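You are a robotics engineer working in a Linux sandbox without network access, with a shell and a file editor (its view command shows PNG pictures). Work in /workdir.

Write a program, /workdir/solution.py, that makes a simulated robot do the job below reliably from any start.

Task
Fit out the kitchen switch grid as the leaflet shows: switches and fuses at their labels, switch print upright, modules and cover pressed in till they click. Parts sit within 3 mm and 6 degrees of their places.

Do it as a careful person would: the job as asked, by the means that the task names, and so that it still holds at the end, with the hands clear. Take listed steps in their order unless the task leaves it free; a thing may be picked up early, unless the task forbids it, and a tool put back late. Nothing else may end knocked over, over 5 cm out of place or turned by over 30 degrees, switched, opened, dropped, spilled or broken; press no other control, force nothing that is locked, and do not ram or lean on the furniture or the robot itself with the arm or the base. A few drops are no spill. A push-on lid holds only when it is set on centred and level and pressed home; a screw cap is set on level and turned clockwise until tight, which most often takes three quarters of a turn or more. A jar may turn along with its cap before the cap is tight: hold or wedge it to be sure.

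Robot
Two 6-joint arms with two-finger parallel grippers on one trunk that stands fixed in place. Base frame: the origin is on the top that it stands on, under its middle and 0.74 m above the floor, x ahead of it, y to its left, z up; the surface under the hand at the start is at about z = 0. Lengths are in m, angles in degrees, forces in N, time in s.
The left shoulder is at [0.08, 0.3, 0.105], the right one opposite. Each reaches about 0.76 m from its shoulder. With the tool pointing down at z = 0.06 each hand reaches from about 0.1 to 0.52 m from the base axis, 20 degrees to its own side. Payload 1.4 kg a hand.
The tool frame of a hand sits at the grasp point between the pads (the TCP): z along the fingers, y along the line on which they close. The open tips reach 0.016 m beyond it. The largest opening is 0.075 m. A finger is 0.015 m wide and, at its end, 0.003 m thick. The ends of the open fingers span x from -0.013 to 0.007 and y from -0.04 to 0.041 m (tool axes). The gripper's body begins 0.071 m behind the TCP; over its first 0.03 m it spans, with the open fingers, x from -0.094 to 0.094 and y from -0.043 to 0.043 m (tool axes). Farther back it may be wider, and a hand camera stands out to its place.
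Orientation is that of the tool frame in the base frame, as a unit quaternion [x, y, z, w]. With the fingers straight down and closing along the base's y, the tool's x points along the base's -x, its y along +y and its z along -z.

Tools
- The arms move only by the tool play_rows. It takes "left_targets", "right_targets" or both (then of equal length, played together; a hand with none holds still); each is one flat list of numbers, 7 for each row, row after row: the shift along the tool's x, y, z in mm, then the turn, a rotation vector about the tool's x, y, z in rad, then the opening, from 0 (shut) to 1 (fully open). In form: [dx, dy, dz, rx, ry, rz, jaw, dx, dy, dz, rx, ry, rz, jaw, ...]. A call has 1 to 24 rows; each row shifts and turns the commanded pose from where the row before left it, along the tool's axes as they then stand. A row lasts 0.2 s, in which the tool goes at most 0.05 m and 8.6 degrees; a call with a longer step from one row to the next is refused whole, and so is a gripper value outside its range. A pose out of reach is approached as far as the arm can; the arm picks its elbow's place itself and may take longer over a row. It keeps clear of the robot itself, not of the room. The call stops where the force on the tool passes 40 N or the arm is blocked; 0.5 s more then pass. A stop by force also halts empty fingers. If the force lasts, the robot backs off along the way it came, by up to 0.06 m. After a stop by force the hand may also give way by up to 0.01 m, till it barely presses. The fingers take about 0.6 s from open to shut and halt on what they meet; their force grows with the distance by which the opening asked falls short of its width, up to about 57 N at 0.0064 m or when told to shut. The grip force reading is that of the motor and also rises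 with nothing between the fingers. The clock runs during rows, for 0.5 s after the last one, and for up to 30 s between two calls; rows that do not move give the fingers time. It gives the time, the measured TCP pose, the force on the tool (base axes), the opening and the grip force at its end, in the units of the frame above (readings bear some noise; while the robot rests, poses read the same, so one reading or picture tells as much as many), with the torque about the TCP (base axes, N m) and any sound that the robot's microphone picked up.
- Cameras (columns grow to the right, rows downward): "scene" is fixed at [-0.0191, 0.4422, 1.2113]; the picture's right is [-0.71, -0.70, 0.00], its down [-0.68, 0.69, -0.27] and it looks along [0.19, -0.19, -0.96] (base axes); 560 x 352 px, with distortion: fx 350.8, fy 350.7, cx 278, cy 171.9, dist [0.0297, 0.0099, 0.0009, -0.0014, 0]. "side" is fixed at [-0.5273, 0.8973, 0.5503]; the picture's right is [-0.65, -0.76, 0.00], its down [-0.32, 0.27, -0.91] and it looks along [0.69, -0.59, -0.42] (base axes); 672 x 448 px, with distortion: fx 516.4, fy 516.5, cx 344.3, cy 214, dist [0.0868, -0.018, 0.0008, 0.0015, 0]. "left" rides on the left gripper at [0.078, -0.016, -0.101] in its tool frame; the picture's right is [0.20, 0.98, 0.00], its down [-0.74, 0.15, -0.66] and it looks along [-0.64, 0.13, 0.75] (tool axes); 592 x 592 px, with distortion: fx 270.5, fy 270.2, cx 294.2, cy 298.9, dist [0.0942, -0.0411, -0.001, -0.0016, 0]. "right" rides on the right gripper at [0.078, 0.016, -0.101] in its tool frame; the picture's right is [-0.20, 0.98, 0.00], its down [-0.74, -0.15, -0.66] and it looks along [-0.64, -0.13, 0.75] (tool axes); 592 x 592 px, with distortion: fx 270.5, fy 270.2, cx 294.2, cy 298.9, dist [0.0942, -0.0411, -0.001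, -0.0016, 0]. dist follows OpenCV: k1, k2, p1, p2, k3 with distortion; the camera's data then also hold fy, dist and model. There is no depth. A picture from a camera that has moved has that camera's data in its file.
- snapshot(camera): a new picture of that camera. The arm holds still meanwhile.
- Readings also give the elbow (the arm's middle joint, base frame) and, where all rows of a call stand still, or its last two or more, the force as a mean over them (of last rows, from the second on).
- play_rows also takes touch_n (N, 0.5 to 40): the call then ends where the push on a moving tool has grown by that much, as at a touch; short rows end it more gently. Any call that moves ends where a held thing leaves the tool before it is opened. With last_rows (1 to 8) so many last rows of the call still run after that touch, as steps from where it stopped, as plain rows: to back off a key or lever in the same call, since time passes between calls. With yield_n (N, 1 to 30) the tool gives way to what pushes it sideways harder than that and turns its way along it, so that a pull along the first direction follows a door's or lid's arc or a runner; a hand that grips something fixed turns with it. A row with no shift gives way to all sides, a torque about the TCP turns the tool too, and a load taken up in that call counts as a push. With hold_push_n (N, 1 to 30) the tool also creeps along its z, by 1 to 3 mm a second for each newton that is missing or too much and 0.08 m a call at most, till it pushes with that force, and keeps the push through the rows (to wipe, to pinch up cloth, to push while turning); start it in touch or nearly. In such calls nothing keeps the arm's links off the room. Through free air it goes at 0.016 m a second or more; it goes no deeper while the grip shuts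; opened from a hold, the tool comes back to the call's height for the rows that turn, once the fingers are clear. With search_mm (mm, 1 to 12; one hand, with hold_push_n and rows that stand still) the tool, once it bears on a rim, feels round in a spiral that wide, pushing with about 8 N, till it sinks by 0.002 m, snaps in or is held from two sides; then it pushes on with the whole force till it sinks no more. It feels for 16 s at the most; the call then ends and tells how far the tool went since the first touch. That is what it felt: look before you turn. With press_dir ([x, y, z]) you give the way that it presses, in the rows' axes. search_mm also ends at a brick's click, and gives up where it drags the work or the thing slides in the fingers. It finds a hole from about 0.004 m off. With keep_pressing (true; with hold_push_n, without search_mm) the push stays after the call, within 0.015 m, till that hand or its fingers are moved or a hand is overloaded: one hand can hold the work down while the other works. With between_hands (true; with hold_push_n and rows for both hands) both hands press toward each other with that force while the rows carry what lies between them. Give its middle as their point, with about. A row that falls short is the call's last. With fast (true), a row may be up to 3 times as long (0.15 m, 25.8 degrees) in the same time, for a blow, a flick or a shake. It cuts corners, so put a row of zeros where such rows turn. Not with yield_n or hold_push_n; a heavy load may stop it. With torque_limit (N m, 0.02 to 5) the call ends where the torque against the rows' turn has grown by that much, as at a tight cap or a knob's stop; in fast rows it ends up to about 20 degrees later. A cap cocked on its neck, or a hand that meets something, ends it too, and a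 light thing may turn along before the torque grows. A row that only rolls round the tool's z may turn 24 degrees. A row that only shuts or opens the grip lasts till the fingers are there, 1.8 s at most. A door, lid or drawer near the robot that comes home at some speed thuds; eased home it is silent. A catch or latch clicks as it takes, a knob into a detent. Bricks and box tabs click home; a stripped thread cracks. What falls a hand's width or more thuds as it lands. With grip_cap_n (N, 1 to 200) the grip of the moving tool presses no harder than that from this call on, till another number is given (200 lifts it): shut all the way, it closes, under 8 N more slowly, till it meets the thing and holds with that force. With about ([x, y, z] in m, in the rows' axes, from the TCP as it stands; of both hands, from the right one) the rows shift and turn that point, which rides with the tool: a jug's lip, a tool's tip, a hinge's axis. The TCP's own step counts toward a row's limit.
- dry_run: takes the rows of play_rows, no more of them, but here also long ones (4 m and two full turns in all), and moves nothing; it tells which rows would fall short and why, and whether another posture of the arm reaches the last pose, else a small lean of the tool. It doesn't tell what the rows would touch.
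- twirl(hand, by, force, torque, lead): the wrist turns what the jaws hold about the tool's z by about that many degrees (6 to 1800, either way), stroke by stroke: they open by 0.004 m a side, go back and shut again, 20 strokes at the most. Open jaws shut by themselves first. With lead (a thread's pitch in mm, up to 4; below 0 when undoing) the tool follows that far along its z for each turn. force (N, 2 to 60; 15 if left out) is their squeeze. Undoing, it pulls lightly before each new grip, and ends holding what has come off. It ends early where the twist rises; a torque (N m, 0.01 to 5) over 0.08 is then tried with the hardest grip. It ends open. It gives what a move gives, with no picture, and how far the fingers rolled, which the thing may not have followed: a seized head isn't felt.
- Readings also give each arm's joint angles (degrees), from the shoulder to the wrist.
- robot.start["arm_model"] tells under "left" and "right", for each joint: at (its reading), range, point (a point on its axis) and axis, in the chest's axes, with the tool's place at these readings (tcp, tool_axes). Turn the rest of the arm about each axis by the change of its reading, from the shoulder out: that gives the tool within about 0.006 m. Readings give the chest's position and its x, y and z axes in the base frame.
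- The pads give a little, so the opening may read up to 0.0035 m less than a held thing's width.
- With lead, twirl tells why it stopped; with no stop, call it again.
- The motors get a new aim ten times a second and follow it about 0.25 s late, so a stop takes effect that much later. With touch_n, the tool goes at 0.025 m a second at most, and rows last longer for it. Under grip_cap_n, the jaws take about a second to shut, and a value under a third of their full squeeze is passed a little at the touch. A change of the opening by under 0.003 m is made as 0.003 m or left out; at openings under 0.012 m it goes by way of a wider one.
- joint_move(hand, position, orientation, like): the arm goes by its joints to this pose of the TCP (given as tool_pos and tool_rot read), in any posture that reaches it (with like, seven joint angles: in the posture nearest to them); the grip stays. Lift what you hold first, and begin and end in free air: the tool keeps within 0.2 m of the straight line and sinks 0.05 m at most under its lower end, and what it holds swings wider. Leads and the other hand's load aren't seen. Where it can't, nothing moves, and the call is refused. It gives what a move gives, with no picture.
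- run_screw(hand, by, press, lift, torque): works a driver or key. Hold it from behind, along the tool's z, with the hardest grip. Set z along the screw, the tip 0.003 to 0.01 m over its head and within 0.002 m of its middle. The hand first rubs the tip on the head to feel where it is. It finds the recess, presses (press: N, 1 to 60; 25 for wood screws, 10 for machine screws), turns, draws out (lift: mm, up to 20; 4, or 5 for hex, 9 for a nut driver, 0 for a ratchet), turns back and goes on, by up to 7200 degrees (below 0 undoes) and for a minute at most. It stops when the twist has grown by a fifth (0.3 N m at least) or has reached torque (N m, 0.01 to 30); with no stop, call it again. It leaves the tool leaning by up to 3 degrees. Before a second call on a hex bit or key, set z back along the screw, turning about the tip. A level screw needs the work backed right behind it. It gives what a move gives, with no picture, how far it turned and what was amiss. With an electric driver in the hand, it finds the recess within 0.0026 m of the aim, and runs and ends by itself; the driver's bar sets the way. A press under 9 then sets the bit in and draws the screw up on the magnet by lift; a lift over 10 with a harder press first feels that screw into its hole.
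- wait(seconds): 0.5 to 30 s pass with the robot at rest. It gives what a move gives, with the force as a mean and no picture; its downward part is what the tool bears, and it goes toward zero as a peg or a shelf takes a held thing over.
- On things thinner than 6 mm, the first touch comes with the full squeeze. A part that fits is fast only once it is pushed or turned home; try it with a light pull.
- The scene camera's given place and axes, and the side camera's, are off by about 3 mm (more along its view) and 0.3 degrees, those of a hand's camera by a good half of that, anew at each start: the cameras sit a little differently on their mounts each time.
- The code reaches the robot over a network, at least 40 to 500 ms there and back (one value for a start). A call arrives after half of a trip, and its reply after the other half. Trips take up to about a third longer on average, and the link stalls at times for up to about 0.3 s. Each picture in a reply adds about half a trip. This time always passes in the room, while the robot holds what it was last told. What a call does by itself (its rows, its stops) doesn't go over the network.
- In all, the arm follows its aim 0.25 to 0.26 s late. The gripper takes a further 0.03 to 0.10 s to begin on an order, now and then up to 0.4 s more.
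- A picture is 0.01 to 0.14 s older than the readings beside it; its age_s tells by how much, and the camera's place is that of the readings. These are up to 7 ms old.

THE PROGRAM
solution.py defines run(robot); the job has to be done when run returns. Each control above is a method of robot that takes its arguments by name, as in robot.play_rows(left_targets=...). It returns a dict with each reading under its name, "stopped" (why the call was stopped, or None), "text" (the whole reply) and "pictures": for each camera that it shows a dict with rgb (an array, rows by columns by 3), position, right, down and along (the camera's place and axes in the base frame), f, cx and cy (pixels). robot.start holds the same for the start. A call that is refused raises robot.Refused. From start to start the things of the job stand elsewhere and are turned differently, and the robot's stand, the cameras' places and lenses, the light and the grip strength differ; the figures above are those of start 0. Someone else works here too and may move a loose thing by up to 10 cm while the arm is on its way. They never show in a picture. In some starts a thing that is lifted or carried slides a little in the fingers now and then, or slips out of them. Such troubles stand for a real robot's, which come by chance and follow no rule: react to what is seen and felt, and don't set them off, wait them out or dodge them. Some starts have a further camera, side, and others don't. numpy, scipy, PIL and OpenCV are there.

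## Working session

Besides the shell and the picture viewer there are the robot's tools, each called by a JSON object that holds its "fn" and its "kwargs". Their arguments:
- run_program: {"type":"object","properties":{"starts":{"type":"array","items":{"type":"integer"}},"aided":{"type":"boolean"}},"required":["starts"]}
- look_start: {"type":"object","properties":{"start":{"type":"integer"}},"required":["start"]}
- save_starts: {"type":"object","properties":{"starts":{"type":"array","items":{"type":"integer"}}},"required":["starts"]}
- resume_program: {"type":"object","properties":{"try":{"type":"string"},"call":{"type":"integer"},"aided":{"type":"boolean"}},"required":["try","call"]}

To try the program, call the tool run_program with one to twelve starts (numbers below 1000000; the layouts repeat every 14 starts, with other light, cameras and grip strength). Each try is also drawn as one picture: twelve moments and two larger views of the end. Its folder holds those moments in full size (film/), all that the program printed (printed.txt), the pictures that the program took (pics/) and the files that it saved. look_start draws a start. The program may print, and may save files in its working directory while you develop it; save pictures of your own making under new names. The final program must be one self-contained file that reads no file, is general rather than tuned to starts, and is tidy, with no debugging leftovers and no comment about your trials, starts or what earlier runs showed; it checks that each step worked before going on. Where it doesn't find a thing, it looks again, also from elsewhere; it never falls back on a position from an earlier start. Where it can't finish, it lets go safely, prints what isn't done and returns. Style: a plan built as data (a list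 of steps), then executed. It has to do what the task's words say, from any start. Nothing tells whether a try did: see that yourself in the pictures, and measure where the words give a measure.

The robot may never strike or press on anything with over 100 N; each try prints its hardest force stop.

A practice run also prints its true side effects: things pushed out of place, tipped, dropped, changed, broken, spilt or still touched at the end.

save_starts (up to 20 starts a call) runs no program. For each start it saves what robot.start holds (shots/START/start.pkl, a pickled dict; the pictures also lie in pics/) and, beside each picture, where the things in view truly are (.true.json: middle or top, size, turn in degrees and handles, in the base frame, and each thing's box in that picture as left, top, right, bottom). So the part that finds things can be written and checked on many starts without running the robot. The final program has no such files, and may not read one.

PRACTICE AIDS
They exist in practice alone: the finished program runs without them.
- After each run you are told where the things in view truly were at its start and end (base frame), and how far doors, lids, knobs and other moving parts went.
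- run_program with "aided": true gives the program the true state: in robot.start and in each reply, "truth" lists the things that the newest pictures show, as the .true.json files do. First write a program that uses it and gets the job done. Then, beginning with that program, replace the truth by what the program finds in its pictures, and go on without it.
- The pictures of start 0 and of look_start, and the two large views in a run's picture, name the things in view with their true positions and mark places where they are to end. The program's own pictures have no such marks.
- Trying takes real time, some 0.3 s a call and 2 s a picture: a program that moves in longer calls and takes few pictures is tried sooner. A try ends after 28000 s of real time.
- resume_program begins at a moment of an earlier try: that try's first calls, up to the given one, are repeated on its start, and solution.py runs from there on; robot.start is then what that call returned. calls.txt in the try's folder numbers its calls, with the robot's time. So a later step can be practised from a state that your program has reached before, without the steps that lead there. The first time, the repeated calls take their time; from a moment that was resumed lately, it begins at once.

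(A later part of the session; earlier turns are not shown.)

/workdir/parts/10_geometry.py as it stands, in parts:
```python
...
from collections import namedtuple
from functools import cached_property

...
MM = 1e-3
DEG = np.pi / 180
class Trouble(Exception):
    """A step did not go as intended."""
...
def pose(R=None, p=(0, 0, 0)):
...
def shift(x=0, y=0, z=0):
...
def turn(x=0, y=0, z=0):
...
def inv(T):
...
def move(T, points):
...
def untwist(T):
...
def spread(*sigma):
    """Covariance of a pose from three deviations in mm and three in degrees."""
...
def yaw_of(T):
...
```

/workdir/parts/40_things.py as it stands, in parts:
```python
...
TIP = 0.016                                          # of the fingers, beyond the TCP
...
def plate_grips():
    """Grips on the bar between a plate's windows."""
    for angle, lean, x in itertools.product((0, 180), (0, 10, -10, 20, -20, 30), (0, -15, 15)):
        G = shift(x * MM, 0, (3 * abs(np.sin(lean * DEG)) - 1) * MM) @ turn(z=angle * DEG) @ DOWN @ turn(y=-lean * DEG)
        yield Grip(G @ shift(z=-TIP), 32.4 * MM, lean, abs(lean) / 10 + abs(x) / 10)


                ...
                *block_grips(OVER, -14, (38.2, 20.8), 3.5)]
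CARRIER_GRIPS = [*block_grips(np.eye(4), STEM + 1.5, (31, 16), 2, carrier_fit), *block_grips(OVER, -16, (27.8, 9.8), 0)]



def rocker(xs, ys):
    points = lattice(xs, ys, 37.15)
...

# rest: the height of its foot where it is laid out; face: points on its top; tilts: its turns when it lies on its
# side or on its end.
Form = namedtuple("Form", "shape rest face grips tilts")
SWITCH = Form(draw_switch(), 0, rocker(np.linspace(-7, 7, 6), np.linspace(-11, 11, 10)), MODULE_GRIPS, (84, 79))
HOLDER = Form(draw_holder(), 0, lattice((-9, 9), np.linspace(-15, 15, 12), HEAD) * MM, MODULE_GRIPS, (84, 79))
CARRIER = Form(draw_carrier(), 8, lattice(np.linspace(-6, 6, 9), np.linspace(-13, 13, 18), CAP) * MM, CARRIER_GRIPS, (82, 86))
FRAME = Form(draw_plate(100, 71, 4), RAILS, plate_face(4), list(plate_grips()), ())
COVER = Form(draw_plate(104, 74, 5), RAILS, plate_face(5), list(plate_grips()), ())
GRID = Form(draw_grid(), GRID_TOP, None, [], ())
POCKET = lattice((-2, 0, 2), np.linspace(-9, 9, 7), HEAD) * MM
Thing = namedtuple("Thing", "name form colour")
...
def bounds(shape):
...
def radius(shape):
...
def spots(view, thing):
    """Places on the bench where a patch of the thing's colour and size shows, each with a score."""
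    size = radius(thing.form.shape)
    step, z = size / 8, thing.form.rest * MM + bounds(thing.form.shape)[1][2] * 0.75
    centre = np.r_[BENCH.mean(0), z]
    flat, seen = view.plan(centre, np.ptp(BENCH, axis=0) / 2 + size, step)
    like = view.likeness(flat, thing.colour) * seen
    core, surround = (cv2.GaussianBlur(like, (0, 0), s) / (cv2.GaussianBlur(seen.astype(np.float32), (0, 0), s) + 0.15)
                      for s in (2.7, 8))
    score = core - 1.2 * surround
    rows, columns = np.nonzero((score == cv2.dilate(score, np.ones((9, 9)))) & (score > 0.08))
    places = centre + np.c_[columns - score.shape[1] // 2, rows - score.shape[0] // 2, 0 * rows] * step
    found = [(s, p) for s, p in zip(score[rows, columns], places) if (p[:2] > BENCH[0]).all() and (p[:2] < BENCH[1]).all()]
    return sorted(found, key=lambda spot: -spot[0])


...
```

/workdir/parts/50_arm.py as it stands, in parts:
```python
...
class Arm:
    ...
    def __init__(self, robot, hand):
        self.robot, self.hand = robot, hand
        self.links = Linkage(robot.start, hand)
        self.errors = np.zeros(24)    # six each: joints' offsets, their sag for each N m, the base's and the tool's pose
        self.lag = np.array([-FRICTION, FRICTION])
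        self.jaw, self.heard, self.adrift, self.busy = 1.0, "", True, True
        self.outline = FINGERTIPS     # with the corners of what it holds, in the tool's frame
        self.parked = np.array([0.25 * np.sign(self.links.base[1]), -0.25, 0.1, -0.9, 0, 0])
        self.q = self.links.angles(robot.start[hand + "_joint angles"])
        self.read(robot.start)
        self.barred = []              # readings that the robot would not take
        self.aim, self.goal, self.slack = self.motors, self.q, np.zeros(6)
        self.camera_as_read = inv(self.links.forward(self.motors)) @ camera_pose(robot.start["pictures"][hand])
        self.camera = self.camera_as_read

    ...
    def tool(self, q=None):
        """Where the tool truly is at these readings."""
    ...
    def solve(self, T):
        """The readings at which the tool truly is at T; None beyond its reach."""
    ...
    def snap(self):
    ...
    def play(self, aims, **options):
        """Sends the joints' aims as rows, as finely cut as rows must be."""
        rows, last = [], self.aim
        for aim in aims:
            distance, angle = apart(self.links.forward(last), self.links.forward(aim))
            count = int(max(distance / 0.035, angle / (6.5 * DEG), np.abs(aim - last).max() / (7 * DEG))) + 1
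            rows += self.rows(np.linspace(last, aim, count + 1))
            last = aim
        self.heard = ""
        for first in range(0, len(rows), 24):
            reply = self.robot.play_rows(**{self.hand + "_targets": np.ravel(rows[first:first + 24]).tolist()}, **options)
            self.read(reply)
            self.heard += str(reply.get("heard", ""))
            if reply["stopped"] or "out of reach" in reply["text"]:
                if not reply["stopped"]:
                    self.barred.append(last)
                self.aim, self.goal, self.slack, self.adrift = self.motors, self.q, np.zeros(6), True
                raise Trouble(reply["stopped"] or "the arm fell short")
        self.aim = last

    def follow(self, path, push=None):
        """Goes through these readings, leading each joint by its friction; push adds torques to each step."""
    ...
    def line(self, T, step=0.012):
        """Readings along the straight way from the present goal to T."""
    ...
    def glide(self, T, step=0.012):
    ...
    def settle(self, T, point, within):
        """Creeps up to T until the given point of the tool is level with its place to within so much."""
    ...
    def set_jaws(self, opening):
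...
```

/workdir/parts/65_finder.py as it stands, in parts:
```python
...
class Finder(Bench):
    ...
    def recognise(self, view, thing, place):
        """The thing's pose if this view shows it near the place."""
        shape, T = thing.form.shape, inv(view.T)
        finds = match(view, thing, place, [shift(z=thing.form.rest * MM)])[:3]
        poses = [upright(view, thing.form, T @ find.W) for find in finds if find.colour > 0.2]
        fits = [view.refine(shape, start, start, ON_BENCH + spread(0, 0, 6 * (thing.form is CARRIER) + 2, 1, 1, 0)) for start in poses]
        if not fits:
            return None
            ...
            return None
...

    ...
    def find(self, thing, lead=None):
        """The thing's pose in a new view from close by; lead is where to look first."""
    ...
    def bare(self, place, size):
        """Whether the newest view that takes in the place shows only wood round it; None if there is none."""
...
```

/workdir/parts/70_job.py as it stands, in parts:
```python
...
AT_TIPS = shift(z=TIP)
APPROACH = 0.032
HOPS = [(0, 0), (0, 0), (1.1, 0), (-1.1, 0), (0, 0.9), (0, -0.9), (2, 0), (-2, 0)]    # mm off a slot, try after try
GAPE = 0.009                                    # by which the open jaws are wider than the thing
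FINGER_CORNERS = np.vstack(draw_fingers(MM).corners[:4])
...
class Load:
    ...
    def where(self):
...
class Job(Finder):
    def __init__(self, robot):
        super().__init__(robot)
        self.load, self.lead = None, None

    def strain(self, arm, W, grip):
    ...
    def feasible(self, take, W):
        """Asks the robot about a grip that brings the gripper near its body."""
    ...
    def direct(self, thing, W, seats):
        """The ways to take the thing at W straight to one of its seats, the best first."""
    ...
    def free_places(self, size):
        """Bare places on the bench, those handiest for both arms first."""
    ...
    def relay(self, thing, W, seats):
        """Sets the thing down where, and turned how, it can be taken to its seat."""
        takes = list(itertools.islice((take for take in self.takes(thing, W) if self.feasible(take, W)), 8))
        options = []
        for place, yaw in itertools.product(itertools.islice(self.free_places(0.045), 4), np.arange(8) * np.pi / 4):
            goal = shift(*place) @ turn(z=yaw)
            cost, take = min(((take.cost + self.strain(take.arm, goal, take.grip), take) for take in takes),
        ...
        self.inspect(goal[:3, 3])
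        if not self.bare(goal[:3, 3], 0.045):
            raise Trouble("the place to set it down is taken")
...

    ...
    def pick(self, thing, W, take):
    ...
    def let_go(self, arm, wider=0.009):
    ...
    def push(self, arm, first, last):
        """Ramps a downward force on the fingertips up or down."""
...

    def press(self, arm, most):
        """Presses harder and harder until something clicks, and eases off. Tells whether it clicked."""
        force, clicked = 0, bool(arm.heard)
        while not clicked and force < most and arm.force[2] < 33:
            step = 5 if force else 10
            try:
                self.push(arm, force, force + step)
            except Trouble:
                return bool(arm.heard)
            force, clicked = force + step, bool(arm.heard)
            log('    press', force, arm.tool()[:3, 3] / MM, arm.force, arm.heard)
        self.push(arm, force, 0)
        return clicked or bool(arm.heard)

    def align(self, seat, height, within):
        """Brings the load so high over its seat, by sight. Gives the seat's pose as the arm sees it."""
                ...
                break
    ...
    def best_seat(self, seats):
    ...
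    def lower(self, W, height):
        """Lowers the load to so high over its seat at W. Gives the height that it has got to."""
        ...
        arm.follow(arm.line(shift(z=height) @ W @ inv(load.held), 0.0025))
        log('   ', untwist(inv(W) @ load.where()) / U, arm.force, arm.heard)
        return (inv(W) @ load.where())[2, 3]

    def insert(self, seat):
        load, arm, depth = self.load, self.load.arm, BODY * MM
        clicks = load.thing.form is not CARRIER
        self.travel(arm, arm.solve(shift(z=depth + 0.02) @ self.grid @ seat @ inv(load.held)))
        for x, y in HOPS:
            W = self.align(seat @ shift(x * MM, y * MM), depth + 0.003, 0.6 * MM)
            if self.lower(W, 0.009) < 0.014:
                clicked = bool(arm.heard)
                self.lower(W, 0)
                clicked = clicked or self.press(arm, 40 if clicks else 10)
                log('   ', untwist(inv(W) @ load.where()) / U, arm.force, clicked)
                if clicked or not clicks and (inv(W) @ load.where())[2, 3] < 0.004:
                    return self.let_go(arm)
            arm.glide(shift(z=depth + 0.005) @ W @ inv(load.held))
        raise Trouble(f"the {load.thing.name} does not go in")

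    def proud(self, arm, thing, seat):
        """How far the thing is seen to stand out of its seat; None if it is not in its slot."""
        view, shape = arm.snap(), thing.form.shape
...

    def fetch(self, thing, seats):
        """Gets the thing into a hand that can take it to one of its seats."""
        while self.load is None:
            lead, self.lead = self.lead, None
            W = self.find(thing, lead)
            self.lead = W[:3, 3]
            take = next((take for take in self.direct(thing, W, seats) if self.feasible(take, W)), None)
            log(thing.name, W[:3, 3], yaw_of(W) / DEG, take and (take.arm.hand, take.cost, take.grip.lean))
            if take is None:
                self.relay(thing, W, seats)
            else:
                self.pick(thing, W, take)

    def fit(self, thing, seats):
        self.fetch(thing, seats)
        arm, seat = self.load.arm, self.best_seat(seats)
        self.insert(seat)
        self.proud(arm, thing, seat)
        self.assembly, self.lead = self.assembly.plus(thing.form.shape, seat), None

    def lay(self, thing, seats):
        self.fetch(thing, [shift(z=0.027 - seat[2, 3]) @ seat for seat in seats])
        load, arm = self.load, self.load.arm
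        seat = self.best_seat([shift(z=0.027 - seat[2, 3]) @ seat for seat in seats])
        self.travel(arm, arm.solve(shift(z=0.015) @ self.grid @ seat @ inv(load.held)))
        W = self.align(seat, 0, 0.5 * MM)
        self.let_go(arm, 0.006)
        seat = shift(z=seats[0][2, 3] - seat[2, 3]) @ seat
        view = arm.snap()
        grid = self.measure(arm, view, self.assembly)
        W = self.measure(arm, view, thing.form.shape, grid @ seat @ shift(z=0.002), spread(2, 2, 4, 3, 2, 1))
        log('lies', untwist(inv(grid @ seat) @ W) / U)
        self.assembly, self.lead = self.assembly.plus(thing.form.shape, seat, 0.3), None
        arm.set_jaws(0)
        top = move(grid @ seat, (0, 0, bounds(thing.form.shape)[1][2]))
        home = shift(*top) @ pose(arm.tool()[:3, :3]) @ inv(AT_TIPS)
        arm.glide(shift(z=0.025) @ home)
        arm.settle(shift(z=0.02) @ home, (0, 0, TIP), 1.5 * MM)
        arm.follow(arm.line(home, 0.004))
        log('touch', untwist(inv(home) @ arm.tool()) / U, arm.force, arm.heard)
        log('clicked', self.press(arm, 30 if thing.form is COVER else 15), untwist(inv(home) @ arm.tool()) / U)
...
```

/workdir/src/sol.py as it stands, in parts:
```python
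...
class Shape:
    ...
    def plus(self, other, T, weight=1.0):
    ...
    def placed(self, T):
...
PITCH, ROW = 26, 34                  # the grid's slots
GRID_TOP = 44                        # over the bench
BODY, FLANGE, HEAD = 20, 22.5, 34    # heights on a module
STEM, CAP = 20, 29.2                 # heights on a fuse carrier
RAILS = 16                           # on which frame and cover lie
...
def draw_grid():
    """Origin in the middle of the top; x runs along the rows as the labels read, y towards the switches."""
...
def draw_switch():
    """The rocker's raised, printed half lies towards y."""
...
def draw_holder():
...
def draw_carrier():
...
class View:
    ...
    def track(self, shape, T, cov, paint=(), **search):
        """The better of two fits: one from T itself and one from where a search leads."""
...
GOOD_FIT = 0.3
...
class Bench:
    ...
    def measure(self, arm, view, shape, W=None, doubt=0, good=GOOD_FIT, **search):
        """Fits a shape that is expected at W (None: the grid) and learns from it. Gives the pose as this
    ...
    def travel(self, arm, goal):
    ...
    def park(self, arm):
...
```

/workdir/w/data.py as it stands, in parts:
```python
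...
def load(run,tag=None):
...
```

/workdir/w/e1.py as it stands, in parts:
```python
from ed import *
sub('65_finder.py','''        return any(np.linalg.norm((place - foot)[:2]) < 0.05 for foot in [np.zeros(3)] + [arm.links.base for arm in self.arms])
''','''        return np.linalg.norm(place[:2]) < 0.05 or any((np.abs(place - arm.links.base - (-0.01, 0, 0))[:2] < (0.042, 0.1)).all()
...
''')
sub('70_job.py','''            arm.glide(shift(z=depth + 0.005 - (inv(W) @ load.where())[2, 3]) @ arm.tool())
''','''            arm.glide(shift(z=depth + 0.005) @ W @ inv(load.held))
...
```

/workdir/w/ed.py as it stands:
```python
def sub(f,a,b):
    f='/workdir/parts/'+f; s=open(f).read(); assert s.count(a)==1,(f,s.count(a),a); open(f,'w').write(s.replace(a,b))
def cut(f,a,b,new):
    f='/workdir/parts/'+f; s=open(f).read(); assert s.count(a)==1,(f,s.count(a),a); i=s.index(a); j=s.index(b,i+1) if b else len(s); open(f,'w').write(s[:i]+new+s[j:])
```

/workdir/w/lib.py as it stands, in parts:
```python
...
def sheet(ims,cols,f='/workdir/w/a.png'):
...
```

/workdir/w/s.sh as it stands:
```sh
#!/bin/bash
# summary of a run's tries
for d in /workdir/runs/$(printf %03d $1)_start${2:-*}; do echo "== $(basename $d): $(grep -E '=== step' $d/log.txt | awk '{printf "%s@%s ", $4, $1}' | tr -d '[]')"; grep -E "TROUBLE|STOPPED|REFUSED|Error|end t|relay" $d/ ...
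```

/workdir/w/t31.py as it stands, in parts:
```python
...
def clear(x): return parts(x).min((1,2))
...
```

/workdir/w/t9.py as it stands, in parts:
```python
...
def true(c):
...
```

View /workdir/w/a.png

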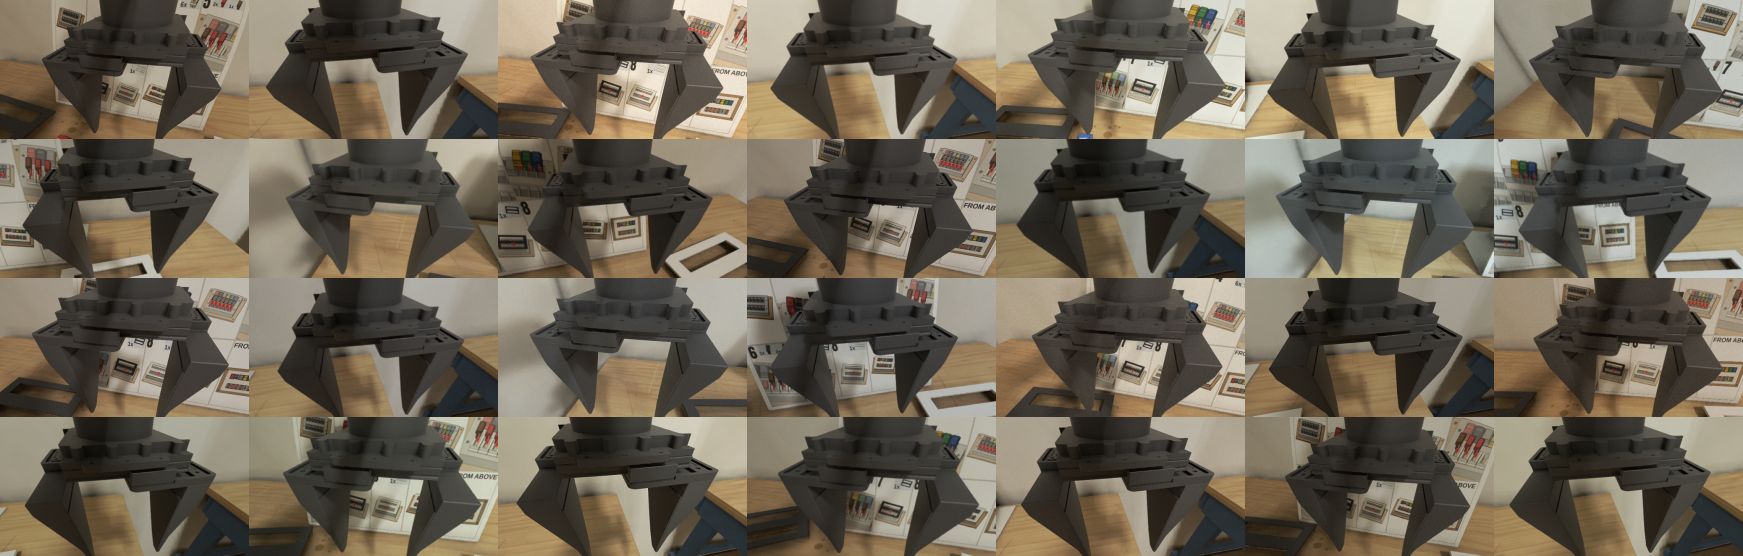

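```bash
cd /workdir/w && cat > t41.py <<'EOF'
from lib import *
fs=sorted(glob.glob('/workdir/runs/003_start0/pics/*.png'))[4:]
ims=[]
for f in fs[:24]:
    im=cv2.resize(cv2.imread(f)[::-1,::-1],(200,200),interpolation=cv2.INTER_AREA); cv2.putText(im,f.split('/')[-1],(3,16),0,.5,(0,255,255),1); ims.append(im)
sheet(ims,8)
EOF
python t41.py
```

```text
(no output)
```

View /workdir/w/a.png

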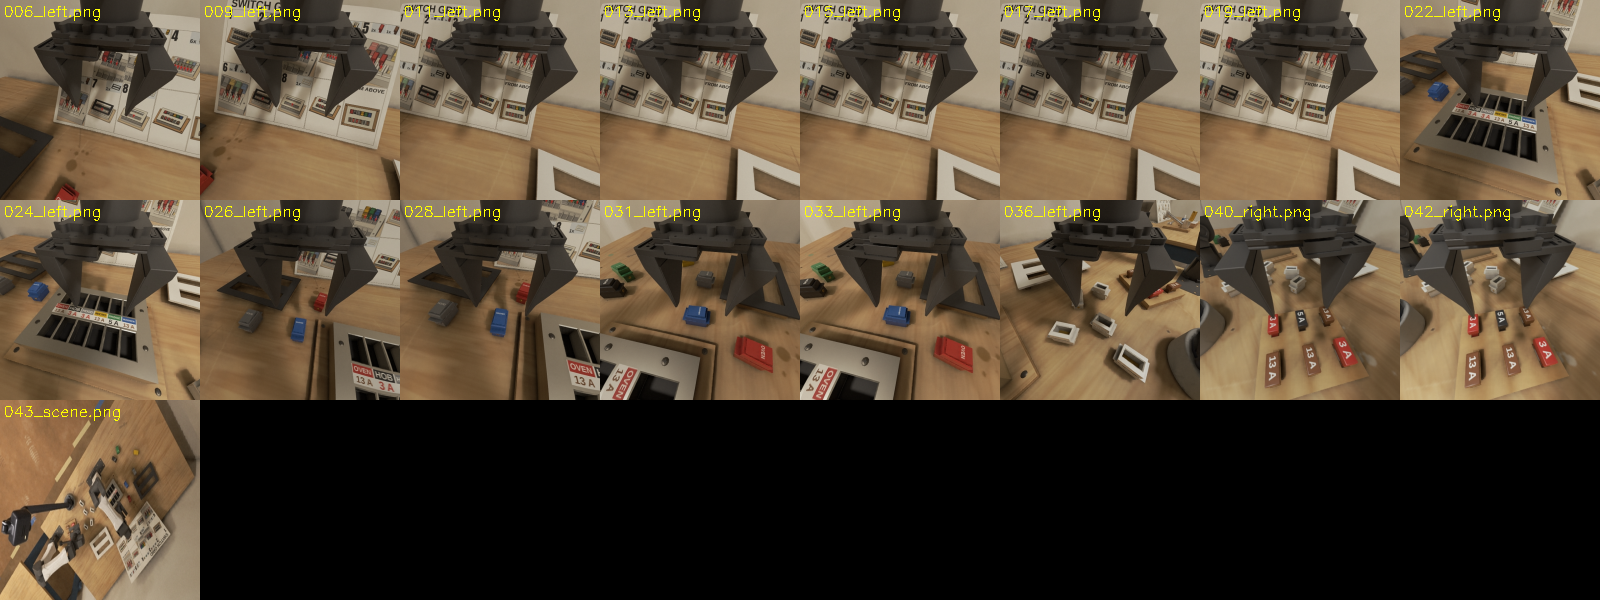

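```bash
cd /workdir/w && cat > t41.py <<'EOF'
from lib import *
ims=[]
for f in ('009','011'):
    im=cv2.imread(f'/workdir/runs/003_start0/pics/{f}_left.png')[::-1,::-1][:450]; ims.append(cv2.resize((255*(im/255)**.8).astype(np.uint8),None,fx=1.5,fy=1.5,interpolation=cv2.INTER_CUBIC))
sheet(ims,2)
EOF
python t41.py
```

```text
(no output)
```

View /workdir/w/a.png

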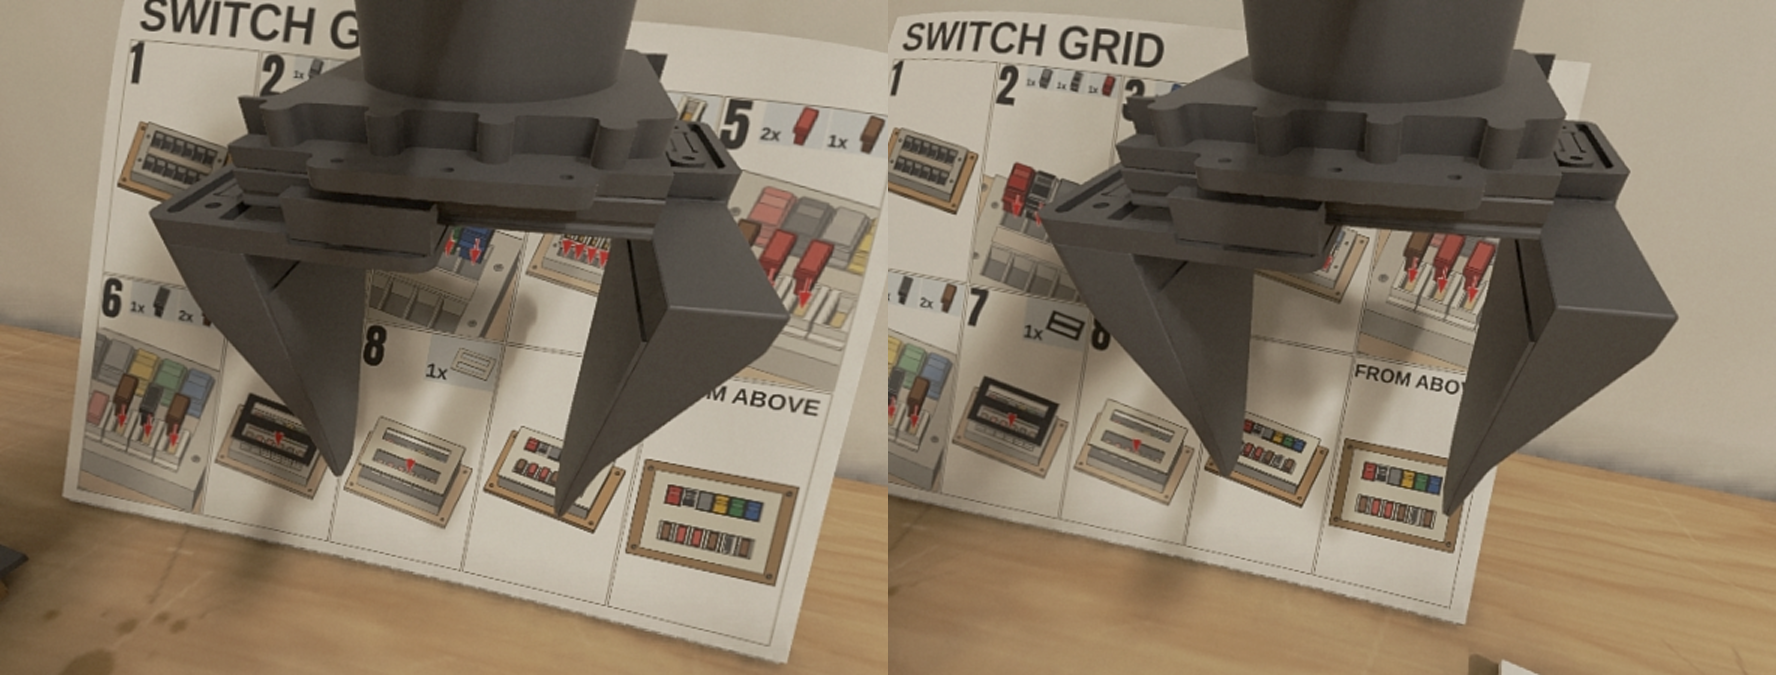

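```bash
cd /workdir && python - <<'EOF'
import pickle,glob,collections
c=collections.Counter()
for f in glob.glob('runs/01[1-8]*/log.pkl'):
    for n,k,r in pickle.load(open(f,'rb'))['calls']:
        if isinstance(r,dict):
            if r.get('heard'): c['heard',str(r['heard'])]+=1
            if r.get('stopped'): c['stopped',r['stopped'][:100]]+=1
print(c)
EOF
grep -h seated runs/01[578]*/log.txt | awk '{$1="";print}' | tr -s ' ' | cut -c8-60 | paste - - | head -20
```

```text
Counter({('heard', 'snap'): 65, ('stopped', 'stopped in row 2 (left hand): it sank and bears again, or is held from two sides; the commanded pose'): 1})
 0.61 [-0.02 0.21 0.46 -0.28 -0.58 -0.16]	 0.62 [-0.04 0.16 0.46 -0.33 -0.48 0.25]
 0.56 [-0.08 0.12 0.52 -0.21 -0.24 0.07]	 0.59 [-0.28 0.17 -0.12 -0.09 -0.05 -0.26]
 0.6 [-0.06 0.06 -0.06 -0.4 -0.54 0.03]	 0.64 [ 0.07 0.01 0.17 -0.25 -0.64 -0.03]
 0.65 [ 0.07 -0. 0.49 -0.06 0.5 -0.2 ]	 0.63 [ 0.01 -0.14 0.57 -0.19 0.5 -0.19]
 0.67 [-0.07 -0.2 0.53 -0.19 -0.11 -0.04]	 0.67 [-0.01 0.02 0.01 0.09 0.05 -0.43]
 0.71 [ 0.23 -0.24 0.04 -0.48 -0.01 0.16]	 0.68 [ 0.18 -0.12 -0.27 0.04 -0.12 0.04]
 0.59 [ 0.06 0.09 -1.03 -0.27 -0.17 -0.03]	 0.74 [-0.09 0.11 -0.98 -0.16 -0.46 0.07]
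 0.54 [ 0.06 0.04 -0.51 -0.24 -0.54 -0.01]	 0.46 [-0.05 -0.03 0.61 -0.29 -0.44 -0.17]
 0.42 [-0.01 0.16 -0.13 -0.52 -0.15 -0.49]	 0.51 [-0.45 0.12 0.37 -0.67 -0.62 0.21]
 0.53 [-0.36 0.15 0.14 -0.04 -0.48 0.07]	 0.44 [-0.02 -0.16 0.36 -0.24 -0.43 -0.26]
 0.53 [ 0.08 -0.13 0.05 -0.12 -0.81 -0.05]	 0.62 [-0.01 0. 0.63 0.15 -0.07 0.16]
 0.63 [-0.01 0.06 0.26 0.25 0.36 0.01]	 0.63 [-0.06 0.04 0.68 -0.01 0.15 0.13]
 0.63 [ 0.05 0.01 -0.08 0.31 0.11 0.06]	 0.63 [-0.13 0.06 -0.27 0.33 0.25 -0.14]
 0.62 [ 0.04 0.05 -0.41 -0.01 0.48 0.1 ]	 0.5 [ 0.06 -0.12 -1.2 -0.02 0.19 0.46]
 0.57 [ 0. 0.01 -0.82 -0.12 -0.26 0.06]	 0.65 [-0.12 -0.25 -0.89 0.56 -0.96 0.1 ]
 0.47 [ 0.03 -0.15 1.65 -0.01 -0.68 0.24]	 0.57 [-0.03 -0.19 0.13 0.37 -0.49 0.12]
 0.7 [ 0.09 0.13 0.33 -0.16 0.13 0.14]	 0.61 [-0.06 -0.27 0.5 0.73 -0.32 0.1 ]
 0.65 [ 0.07 -0.16 0.41 0.41 -0.3 0.02]	 0.73 [ 0.02 -0.31 0.17 0.63 0. 0.21]
 0.82 [ 0.02 -0.29 0.02 0.73 -0.03 0.07]	
```

```bash
cd /workdir/w && cat > e2.py <<'EOF'
from ed import *
sub('50_arm.py','''        self.jaw, self.heard, self.adrift, self.busy = 1.0, "", True, True
''','''        self.jaw, self.clicks, self.adrift, self.busy = 1.0, 0, True, True
''')
sub('50_arm.py','''        self.heard = ""
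        for first''','''        for first''')
sub('50_arm.py','''            self.heard += str(reply.get("heard", ""))
''','''            self.clicks += any(sound in str(reply.get("heard")) for sound in ("snap", "click"))
''')
sub('40_things.py','''# rest: the height of its foot where it is laid out; face''','''# rests: the heights of its foot where it may lie; face''')
sub('40_things.py','"shape rest face grips tilts"','"shape rests face grips tilts"')
sub('40_things.py','draw_switch(), 0,','draw_switch(), (0,),')
sub('40_things.py','draw_holder(), 0,','draw_holder(), (0,),')
sub('40_things.py','draw_carrier(), 8,','draw_carrier(), (8,),')
sub('40_things.py','4), RAILS,','4), (RAILS, 0),')
sub('40_things.py','5), RAILS,','5), (RAILS, 0),')
sub('40_things.py','draw_grid(), GRID_TOP,','draw_grid(), (GRID_TOP,),')
sub('40_things.py','thing.form.rest * MM + bounds','thing.form.rests[0] * MM + bounds')
sub('40_things.py','''(3 * abs(np.sin(lean * DEG)) - 1) * MM)''','''(3 * abs(np.sin(lean * DEG)) - 0.5) * MM)''')
sub('40_things.py','''(27.8, 9.8), 0)]



''','''(27.8, 9.8), 0)]


''')
sub('65_finder.py','[shift(z=thing.form.rest * MM)]','[shift(z=rest * MM) for rest in thing.form.rests]')
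cut('70_job.py','    def press(self','    def align','''    def press(self, arm, most):
        """Presses harder and harder until something clicks, and eases off."""
        force, clicks = 0, arm.clicks
        with suppress(Trouble):
            while arm.clicks == clicks and force < most:
                step = 10 if not force else 5 if arm.force[2] < 30 else 2.5
                self.push(arm, force, force + step)
                force += step
                log('    press', force, arm.tool()[:3, 3] / MM, arm.force, arm.clicks - clicks)
            self.push(arm, force, 0)

''')
sub('70_job.py',"log('   ', untwist(inv(W) @ load.where()) / U, arm.force, arm.heard)","log('   ', untwist(inv(W) @ load.where()) / U, arm.force, arm.clicks)")
cut('70_job.py','    def insert(self','    def proud','''    def insert(self, seat):
        load, arm, depth = self.load, self.load.arm, BODY * MM
        snaps = load.thing.form is not CARRIER
        self.travel(arm, arm.solve(shift(z=depth + 0.02) @ self.grid @ seat @ inv(load.held)))
        for x, y in HOPS:
            W, clicks = self.align(seat @ shift(x * MM, y * MM), depth + 0.003, 0.6 * MM), arm.clicks
            with suppress(Trouble):
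                if self.lower(W, 0.009) < 0.014:
                    self.lower(W, 0)
                    if arm.clicks == clicks:
                        self.press(arm, 55 if snaps else 10)
            log('   ', untwist(inv(W) @ load.where()) / U, arm.force, arm.clicks - clicks)
            if arm.clicks > clicks if snaps else (inv(W) @ load.where())[2, 3] < 0.004:
                return self.let_go(arm)
            arm.glide(shift(z=depth + 0.005) @ W @ inv(load.held))
        raise Trouble(f"the {load.thing.name} does not go in")

''')
cut('70_job.py','    def fetch(self',None,'''    def fetch(self, thing, seats):
        """Gets the thing into a hand that can take it to one of its seats."""
        for _ in range(5):
            if self.load:
                return
            lead, self.lead = self.lead, None
            W = self.find(thing, lead)
            self.lead = W[:3, 3]
            take = next((take for take in self.direct(thing, W, seats) if self.feasible(take, W)), None)
            log(thing.name, W[:3, 3], yaw_of(W) / DEG, take and (take.arm.hand, take.cost, take.grip.lean))
            if take is None:
                self.relay(thing, W, seats)
            else:
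                self.pick(thing, W, take)
        raise Trouble(f"the {thing.name} does not come within reach")

    def fit(self, thing, seats):
        self.fetch(thing, seats)
        arm, seat = self.load.arm, self.best_seat(seats)
        self.insert(seat)
        self.proud(arm, thing, seat)
        self.assembly, self.lead = self.assembly.plus(thing.form.shape, seat), None

    def lay(self, thing, seat):
        """Lets a plate sink over the modules from as low as the fingers can hold it."""
        seats = [shift(z=HOVER) @ turn(z=angle) for angle in (0, np.pi)]
        self.fetch(thing, seats)
        load, arm, seat = self.load, self.load.arm, self.best_seat(seats)
        self.travel(arm, arm.solve(shift(z=0.015) @ self.grid @ seat @ inv(load.held)))
        self.align(seat, 0, 0.5 * MM)
        self.let_go(arm, 0.006)
        self.lead, self.last = None, arm

    def plate_offset(self, arm, thing, seat):
        """Gives the seat's pose as the arm sees it, and how far from it the plate lies."""
        view, shape = arm.snap(), thing.form.shape
        fingers = view.blockers
        view.blockers = fingers + shape.placed(inv(view.T) @ self.grid @ seat)
        grid = self.measure(arm, view, self.assembly, good=0.25)
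        if grid is None:
            raise Trouble("the grid does not show clearly")
        view.blockers = fingers + self.assembly.placed(inv(view.T) @ grid @ shift(z=-MM))
        T = inv(view.T) @ grid @ seat
        fit = view.track(shape, T @ shift(z=0.002), spread(2, 2, 5, 4, 3, 1))
        log('lies', round(fit.score, 2), untwist(inv(T) @ fit.T) / U)
        if fit.score < GOOD_FIT:
            raise Trouble(f"the {thing.name} does not show clearly")
        return grid @ seat, inv(T) @ fit.T

    def press_home(self, thing, seat):
        """Presses a plate down with the shut fingers, and nudges it on where it hangs on the modules."""
        arm, top = self.last, bounds(thing.form.shape)[1][2]
        attitude, clicks = pose(arm.tool()[:3, :3]) @ inv(AT_TIPS), arm.clicks
        arm.set_jaws(0)
        for x in (0, 0, 0.04, -0.04, 0, 0.07, -0.07, None):
            W, off = self.plate_offset(arm, thing, seat)
            hangs = move(off, thing.form.face)[:, 2].max() > top + 0.005
            if x != 0 or not hangs:
                pass
            if self.pressed and not hangs and (thing.form is FRAME or arm.clicks > clicks):
                self.assembly, self.pressed = self.assembly.plus(thing.form.shape, seat, 0.3), False
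                return
            if x is None:
                break
            home = shift(*move(W @ off, (x, 0, top))) @ attitude
            arm.glide(shift(z=0.025) @ home)
            arm.settle(shift(z=0.02) @ home, (0, 0, TIP), 1.5 * MM)
            arm.follow(arm.line(home, 0.004))
            log('touch', untwist(inv(home) @ arm.tool()) / U, arm.force, hangs)
            if hangs:
                back = move(W, (x, 0, top)) - move(W @ off, (x, 0, top))
                for reach in (1.5, 3):
                    arm.follow(arm.line(shift(*back[:2] * reach, -0.004) @ home, 0.001))
            self.press(arm, 55 if thing.form is COVER and not hangs else 12)
            self.pressed = not hangs
            arm.glide(shift(z=0.045) @ home)
        raise Trouble(f"the {thing.name} does not go home")

    def recover(self):
        """After a trouble: notes a lost load and brings an empty hand clear."""
        for arm in self.arms:
            if self.load and self.load.arm is arm and arm.opening < self.load.width - 5 * MM:
                self.lead, self.load = self.load.where()[:3, 3] * (1, 1, 0), None
            if arm.busy and not (self.load and self.load.arm is arm):
                self.let_go(arm)

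    def do(self, step, *args):
        for _ in range(4):
            try:
                step(self, *args)
                return True
            except Trouble as trouble:
                log('TROUBLE', trouble)
                self.recover()
        return False

    def finish(self):
        for arm in self.arms:
            if arm.busy:
                self.park(arm)


def slot(column, row, z):
    return shift((column - 2.5) * PITCH * MM, row * ROW * MM, z * MM)


SWITCHES = [("oven", "red"), ("hob", "black"), ("hood", "grey"), ("microwave", "yellow"), ("fridge", "green"), ("washer", "blue")]
PLAN = [(Job.find_grid,)]
PLAN += [(Job.fit, Thing(f"{name} switch", SWITCH, colour), [slot(k, 1, -BODY)]) for k, (name, colour) in enumerate(SWITCHES)]
PLAN += [(Job.fit, Thing("fuse module", HOLDER, "white"), [slot(k, -1, -BODY) @ turn(z=a) for a in (0, np.pi)]) for k in range(6)]
PLAN += [(Job.fit, Thing("fuse carrier", CARRIER, colour), [slot(k, -1, HEAD - BODY - STEM) @ turn(z=a) for a in (0, np.pi)])
         for k, colour in enumerate(("brown", "red", "red", "brown", "black", "brown"))]
PLAN += [(step, thing, shift(z=height * MM)) for thing, height in ((Thing("locking frame", FRAME, "black"), 3), (Thing("cover", COVER, "white"), 7))
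         for step in (Job.lay, Job.press_home)]


def log(*a):
    pass
''')
sub('70_job.py','''            if x != 0 or not hangs:
                pass
''','')
sub('70_job.py','''        self.load, self.lead = None, None
''','''        self.load, self.lead, self.last, self.pressed = None, None, None, False
''')
sub('70_job.py','''APPROACH = 0.032
''','''APPROACH = 0.032
HOVER = 0.026                                   # of a plate over the grid, with the fingers just clear of the fuse carriers
''')
sub('10_geometry.py','''from functools''','''from contextlib import suppress
from functools''')
# relay for plates
sub('70_job.py','''        options = []
        for place, yaw in itertools.product(itertools.islice(self.free_places(0.045), 4), np.arange(8) * np.pi / 4):
''','''        options, size = [], max(0.045, 0.9 * radius(thing.form.shape))
        for place, yaw in itertools.product(itertools.islice(self.free_places(size), 4), np.arange(8) * np.pi / 4):
''')
sub('70_job.py','self.bare(goal[:3, 3], 0.045)','self.bare(goal[:3, 3], size)')
EOF
python e2.py && cd .. && python build.py && echo '{}' > cfg.json && cat > w/t42.py <<'EOF'
from lib import *
for s in range(14):
    t={}
    for f in glob.glob(f'/workdir/shots/{s}/pics/*.true.json'):
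        j=json.load(open(f)); j=j if isinstance(j,list) else j.get('things',j)
        for x in j:
            if any(k in x['name'] for k in ('frame','cover','tray')): t[x['name']]=np.array(x.get('middle',x.get('top')))[:2]
    print(s,t)
EOF
cd w; python t42.py
```

```text
1570 linesTraceback (most recent call last):
  File "/workdir/w/t42.py", line 7, in <module>
    if any(k in x['name'] for k in ('frame','cover','tray')): t[x['name']]=np.array(x.get('middle',x.get('top')))[:2]
                                                                           ~~~~~~~~~~~~~~~~~~~~~~~~~~~~~~~~~~~~~~^^^^
IndexError: too many indices for array: array is 0-dimensional, but 1 were indexed
```

{"fn": "run_program", "kwargs": {"starts": [1,2,3,12]}}

```text
start 1: the program ran to its end; ended at 674 s after 466 calls; force stops 0; side effects: none; picture: runs/019_start1/film.png
truly, at the start (base frame, m): thirteen amp fuse carrier middle [0.197, -0.149, 0.023], turned -151.0 degrees; three amp fuse carrier middle [0.128, -0.121, 0.023], turned -151.0 degrees; three amp fuse carrier middle [0.237, -0.127, 0.023], turned -151.0 degrees; thirteen amp fuse carrier middle [0.208, -0.076, 0.023], turned -151.0 degrees; five amp fuse carrier middle [0.168, -0.099, 0.023], turned -151.0 degrees; thirteen amp fuse carrier middle [0.156, -0.172, 0.023], turned -151.0 degrees; locking frame middle [0.418, 0.538, 0.018], turned -82.0 degrees; oven switch module middle [0.291, 0.548, 0.019], turned -98.0 degrees; hob switch module middle [0.192, 0.499, 0.019], turned -95.0 degrees; hood switch module middle [0.289, 0.644, 0.019], turned -93.0 degrees; microwave switch module middle [0.124, 0.524, 0.019], turned -111.0 degrees; fridge switch module middle [0.099, 0.464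, 0.019], turned -94.0 degrees; washer switch module middle [0.258, 0.505, 0.019], turned -91.0 degrees; fuse module middle [0.112, 0.142, 0.017], turned -118.0 degrees; fuse module middle [0.155, 0.057, 0.017], turned -110.0 degrees; fuse module middle [0.217, 0.006, 0.017], turned -81.0 degrees
truly, at the end (base frame, m): thirteen amp fuse carrier middle [0.21, -0.14, 0.023], turned -154.0 degrees; three amp fuse carrier middle [0.143, -0.109, 0.023], turned -154.0 degrees; three amp fuse carrier middle [0.251, -0.12, 0.023], turned -154.0 degrees; thirteen amp fuse carrier middle [0.226, -0.069, 0.023], turned -154.0 degrees; five amp fuse carrier middle [0.185, -0.089, 0.023], turned -154.0 degrees; thirteen amp fuse carrier middle [0.169, -0.16, 0.023], turned -154.0 degrees; locking frame middle [0.418, 0.538, 0.018], turned -82.0 degrees; oven switch module middle [0.299, 0.365, 0.044], turned -90.0 degrees; hob switch module middle [0.299, 0.339, 0.044], turned -90.0 degrees; hood switch module middle [0.299, 0.313, 0.044], turned -90.0 degrees; microwave switch module middle [0.299, 0.287, 0.044], turned -90.0 degrees; fridge switch module middle [0.299, 0.261, 0.044], turned -90.0 degrees; washer switch module middle [0.299, 0.235, 0.044], turned -91.0 degrees; fuse module middle [0.231, 0.261, 0.041], turned -90.0 degrees; fuse module middle [0.231, 0.235, 0.041], turned -89.0 degrees; fuse module middle [0.231, 0.287, 0.041], turned -90.0 degrees

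start 2: the program ran to its end; ended at 1703 s after 1000 calls; force stops 1, the hardest at 40 N; side effects: none; picture: runs/019_start2/film.png
truly, at the start (base frame, m): thirteen amp fuse carrier middle [0.196, -0.225, 0.023], turned -176.0 degrees; three amp fuse carrier middle [0.146, -0.17, 0.023], turned -176.0 degrees; three amp fuse carrier middle [0.242, -0.222, 0.023], turned -176.0 degrees; thirteen amp fuse carrier middle [0.238, -0.164, 0.023], turned -176.0 degrees; five amp fuse carrier middle [0.192, -0.167, 0.023], turned -176.0 degrees; thirteen amp fuse carrier middle [0.15, -0.228, 0.023], turned -176.0 degrees; locking frame middle [0.43, 0.517, 0.018], turned -84.0 degrees; oven switch module middle [0.262, 0.456, 0.019], turned -81.0 degrees; hob switch module middle [0.194, 0.386, 0.019], turned -124.0 degrees; hood switch module middle [0.289, 0.55, 0.019], turned -78.0 degrees; microwave switch module middle [0.08, 0.469, 0.019], turned -114.0 degrees; fridge switch module middle [0.152, 0.463, 0.019], turned -105.0 degrees; washer switch module middle [0.418, 0.372, 0.019], turned -77.0 degrees; fuse module middle [0.163, 0.015, 0.017], turned -101.0 degrees; fuse module middle [0.124, -0.056, 0.017], turned -45.0 degrees; fuse module middle [0.197, -0.099, 0.017], turned -99.0 degrees
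truly, at the end (base frame, m): thirteen amp fuse carrier middle [0.231, 0.265, 0.053], turned 90.0 degrees; three amp fuse carrier middle [0.231, 0.213, 0.053], turned -90.0 degrees; three amp fuse carrier middle [0.231, 0.239, 0.053], turned 89.0 degrees; thirteen amp fuse carrier middle [0.238, -0.164, 0.023], turned -176.0 degrees; five amp fuse carrier middle [0.192, -0.167, 0.023], turned -176.0 degrees; thirteen amp fuse carrier middle [0.15, -0.228, 0.023], turned -177.0 degrees; locking frame middle [0.43, 0.517, 0.018], turned -84.0 degrees; oven switch module middle [0.299, 0.265, 0.044], turned -90.0 degrees; hob switch module middle [0.299, 0.239, 0.044], turned -90.0 degrees; hood switch module middle [0.299, 0.213, 0.044], turned -90.0 degrees; microwave switch module middle [0.299, 0.187, 0.044], turned -90.0 degrees; fridge switch module middle [0.299, 0.161, 0.044], turned -91.0 degrees; washer switch module middle [0.299, 0.135, 0.044], turned -90.0 degrees; fuse module middle [0.231, 0.187, 0.041], turned -90.0 degrees; fuse module middle [0.231, 0.135, 0.042], turned -90.0 degrees; fuse module middle [0.231, 0.213, 0.041], turned -90.0 degrees

start 3: the program ran to its end; ended at 265 s after 165 calls; force stops 0; side effects: none; picture: runs/019_start3/film.png
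truly, at the start (base frame, m): thirteen amp fuse carrier middle [0.264, -0.434, 0.023], turned -178.0 degrees; three amp fuse carrier middle [0.216, -0.377, 0.023], turned -178.0 degrees; three amp fuse carrier middle [0.31, -0.433, 0.023], turned -178.0 degrees; thirteen amp fuse carrier middle [0.308, -0.375, 0.023], turned -178.0 degrees; five amp fuse carrier middle [0.262, -0.376, 0.023], turned -178.0 degrees; thirteen amp fuse carrier middle [0.218, -0.435, 0.023], turned -178.0 degrees; locking frame middle [0.419, 0.237, 0.018], turned -103.0 degrees; oven switch module middle [0.262, 0.251, 0.019], turned -80.0 degrees; hob switch module middle [0.12, 0.184, 0.019], turned -132.0 degrees; hood switch module middle [0.285, 0.327, 0.019], turned -103.0 degrees; microwave switch module middle [0.17, 0.3, 0.019], turned -71.0 degrees; fridge switch module middle [0.214, 0.167, 0.019], turned -74.0 degrees; washer switch module middle [0.282, 0.17, 0.019], turned -86.0 degrees; fuse module middle [0.104, -0.061, 0.017], turned -91.0 degrees; fuse module middle [0.138, -0.162, 0.017], turned -67.0 degrees; fuse module middle [0.178, -0.293, 0.017], turned -114.0 degrees
truly, at the end (base frame, m): thirteen amp fuse carrier middle [0.264, -0.434, 0.023], turned -178.0 degrees; three amp fuse carrier middle [0.216, -0.377, 0.023], turned -178.0 degrees; three amp fuse carrier middle [0.31, -0.433, 0.023], turned -178.0 degrees; thirteen amp fuse carrier middle [0.308, -0.375, 0.023], turned -178.0 degrees; five amp fuse carrier middle [0.262, -0.376, 0.023], turned -178.0 degrees; thirteen amp fuse carrier middle [0.218, -0.435, 0.023], turned -178.0 degrees; locking frame middle [0.419, 0.237, 0.018], turned -103.0 degrees; oven switch module middle [0.299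, 0.065, 0.044], turned -91.0 degrees; hob switch module middle [0.12, 0.184, 0.019], turned -132.0 degrees; hood switch module middle [0.285, 0.327, 0.019], turned -103.0 degrees; microwave switch module middle [0.17, 0.3, 0.019], turned -71.0 degrees; fridge switch module middle [0.214, 0.167, 0.019], turned -74.0 degrees; washer switch module middle [0.282, 0.17, 0.019], turned -86.0 degrees; fuse module middle [0.104, -0.061, 0.017], turned -91.0 degrees; fuse module middle [0.138, -0.162, 0.017], turned -67.0 degrees; fuse module middle [0.178, -0.293, 0.017], turned -114.0 degrees

start 12: the program ran to its end; ended at 1950 s after 1209 calls; force stops 1, the hardest at 42 N; side effects: none; picture: runs/019_start12/film.png
truly, at the start (base frame, m): thirteen amp fuse carrier middle [0.232, -0.156, 0.023], turned 176.0 degrees; three amp fuse carrier middle [0.19, -0.095, 0.023], turned 176.0 degrees; three amp fuse carrier middle [0.277, -0.16, 0.023], turned 176.0 degrees; thirteen amp fuse carrier middle [0.282, -0.102, 0.023], turned 176.0 degrees; five amp fuse carrier middle [0.236, -0.098, 0.023], turned 176.0 degrees; thirteen amp fuse carrier middle [0.186, -0.152, 0.023], turned 176.0 degrees; locking frame middle [0.476, 0.59, 0.018], turned -56.0 degrees; oven switch module middle [0.272, 0.554, 0.019], turned -59.0 degrees; hob switch module middle [0.172, 0.485, 0.019], turned -96.0 degrees; hood switch module middle [0.272, 0.631, 0.019], turned -84.0 degrees; microwave switch module middle [0.123, 0.54, 0.019], turned -97.0 degrees; fridge switch module middle [0.097, 0.434, 0.019], turned -114.0 degrees; washer switch module middle [0.246, 0.493, 0.019], turned -73.0 degrees; fuse module middle [0.127, 0.178, 0.017], turned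 -92.0 degrees; fuse module middle [0.138, 0.11, 0.017], turned -55.0 degrees; fuse module middle [0.124, 0.044, 0.017], turned -87.0 degrees
truly, at the end (base frame, m): thirteen amp fuse carrier middle [0.231, 0.287, 0.053], turned 90.0 degrees; three amp fuse carrier middle [0.231, 0.34, 0.053], turned 90.0 degrees; three amp fuse carrier middle [0.231, 0.313, 0.054], turned 91.0 degrees; thirteen amp fuse carrier middle [0.231, 0.235, 0.053], turned 90.0 degrees; five amp fuse carrier middle [0.231, 0.261, 0.054], turned 90.0 degrees; thirteen amp fuse carrier middle [0.231, 0.365, 0.053], turned 90.0 degrees; locking frame middle [0.476, 0.59, 0.018], turned -56.0 degrees; oven switch module middle [0.299, 0.365, 0.043], turned -90.0 degrees; hob switch module middle [0.299, 0.339, 0.044], turned -90.0 degrees; hood switch module middle [0.299, 0.313, 0.044], turned -90.0 degrees; microwave switch module middle [0.299, 0.287, 0.044], turned -90.0 degrees; fridge switch module middle [0.299, 0.261, 0.044], turned -90.0 degrees; washer switch module middle [0.299, 0.235, 0.044], turned -90.0 degrees; fuse module middle [0.231, 0.235, 0.041], turned 91.0 degrees; fuse module middle [0.231, 0.261, 0.042], turned 90.0 degrees; fuse module middle [0.231, 0.287, 0.041], turned 90.0 degrees
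```

```bash
cd /workdir && w/s.sh 19 '*' 22
```

```text
== 019_start1: 0@0 1@16 2@47 3@77 4@118 5@151 6@180 7@208 8@232 9@263 10@313 11@347 12@384 13@417 
[427] TROUBLE the jaws did not close on the fuse carrier
[438] TROUBLE the jaws did not close on the fuse carrier
[450] TROUBLE the jaws did not close on the fuse carrier
[462] TROUBLE the jaws did not close on the fuse carrier
[466] end t 673.8 real 682 cpu 66
== 019_start12: 0@0 1@16 2@45 3@539 4@567 5@596 6@668 7@699 8@731 9@763 10@791 11@823 12@855 13@919 14@952 15@988 16@1056 17@1089 18@1114 19@1153 
[448] TROUBLE the hob switch does not go in
[509] STOPPED stopped in row 2 (left hand): the force on the tool passed its limit at 42 N (the readings are from after the stop);
[618] relay 0.9477 left -20 [0.16 0.59 0.  ] 0.0
[1156] TROUBLE the locking frame is out of reach
[1194] TROUBLE the locking frame is out of reach
[1200] TROUBLE the locking frame is out of reach
[1206] TROUBLE the locking frame is out of reach
[1209] end t 1949.5 real 1888 cpu 136
== 019_start2: 0@0 1@16 2@47 3@86 4@110 5@142 6@170 7@202 8@237 9@270 10@307 11@428 12@490 13@635 14@708 15@770 16@829 
[206] TROUBLE the fuse module is no longer where it was
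[395] STOPPED stopped in row 2 (left hand): the force on the tool passed its limit at 40 N (the readings are from after the stop);
[528] TROUBLE the fuse module is not to be seen
[569] relay 2.5461 right -10 [0.2 0.  0. ] 0.0
[660] relay 1.0001 right 0 [0.16 0.   0.  ] 135.0
[710] relay 0.64 right 0 [ 0.2  -0.04  0.  ] 90.0
[869] TROUBLE the fuse carrier is not to be seen
[908] TROUBLE the fuse carrier is not to be seen
[956] TROUBLE the fuse carrier is not to be seen
[997] TROUBLE the fuse carrier is not to be seen
[1000] end t 1702.6 real 1533 cpu 223
== 019_start3: 0@0 1@16 2@65 
[83] relay 5.462 left 10 [0.44 0.08 0.  ] -90.0
[90] TROUBLE the arm fell short
[110] relay 5.5869 left 0 [0.44 0.08 0.  ] 45.0
[113] TROUBLE the arm fell short
[134] relay 5.5918 left 0 [0.44 0.08 0.  ] 45.0
[137] TROUBLE the arm fell short
[158] relay 5.645 left 0 [0.44 0.08 0.  ] -135.0
[161] TROUBLE the arm fell short
[165] end t 264.8 real 229 cpu 32
```

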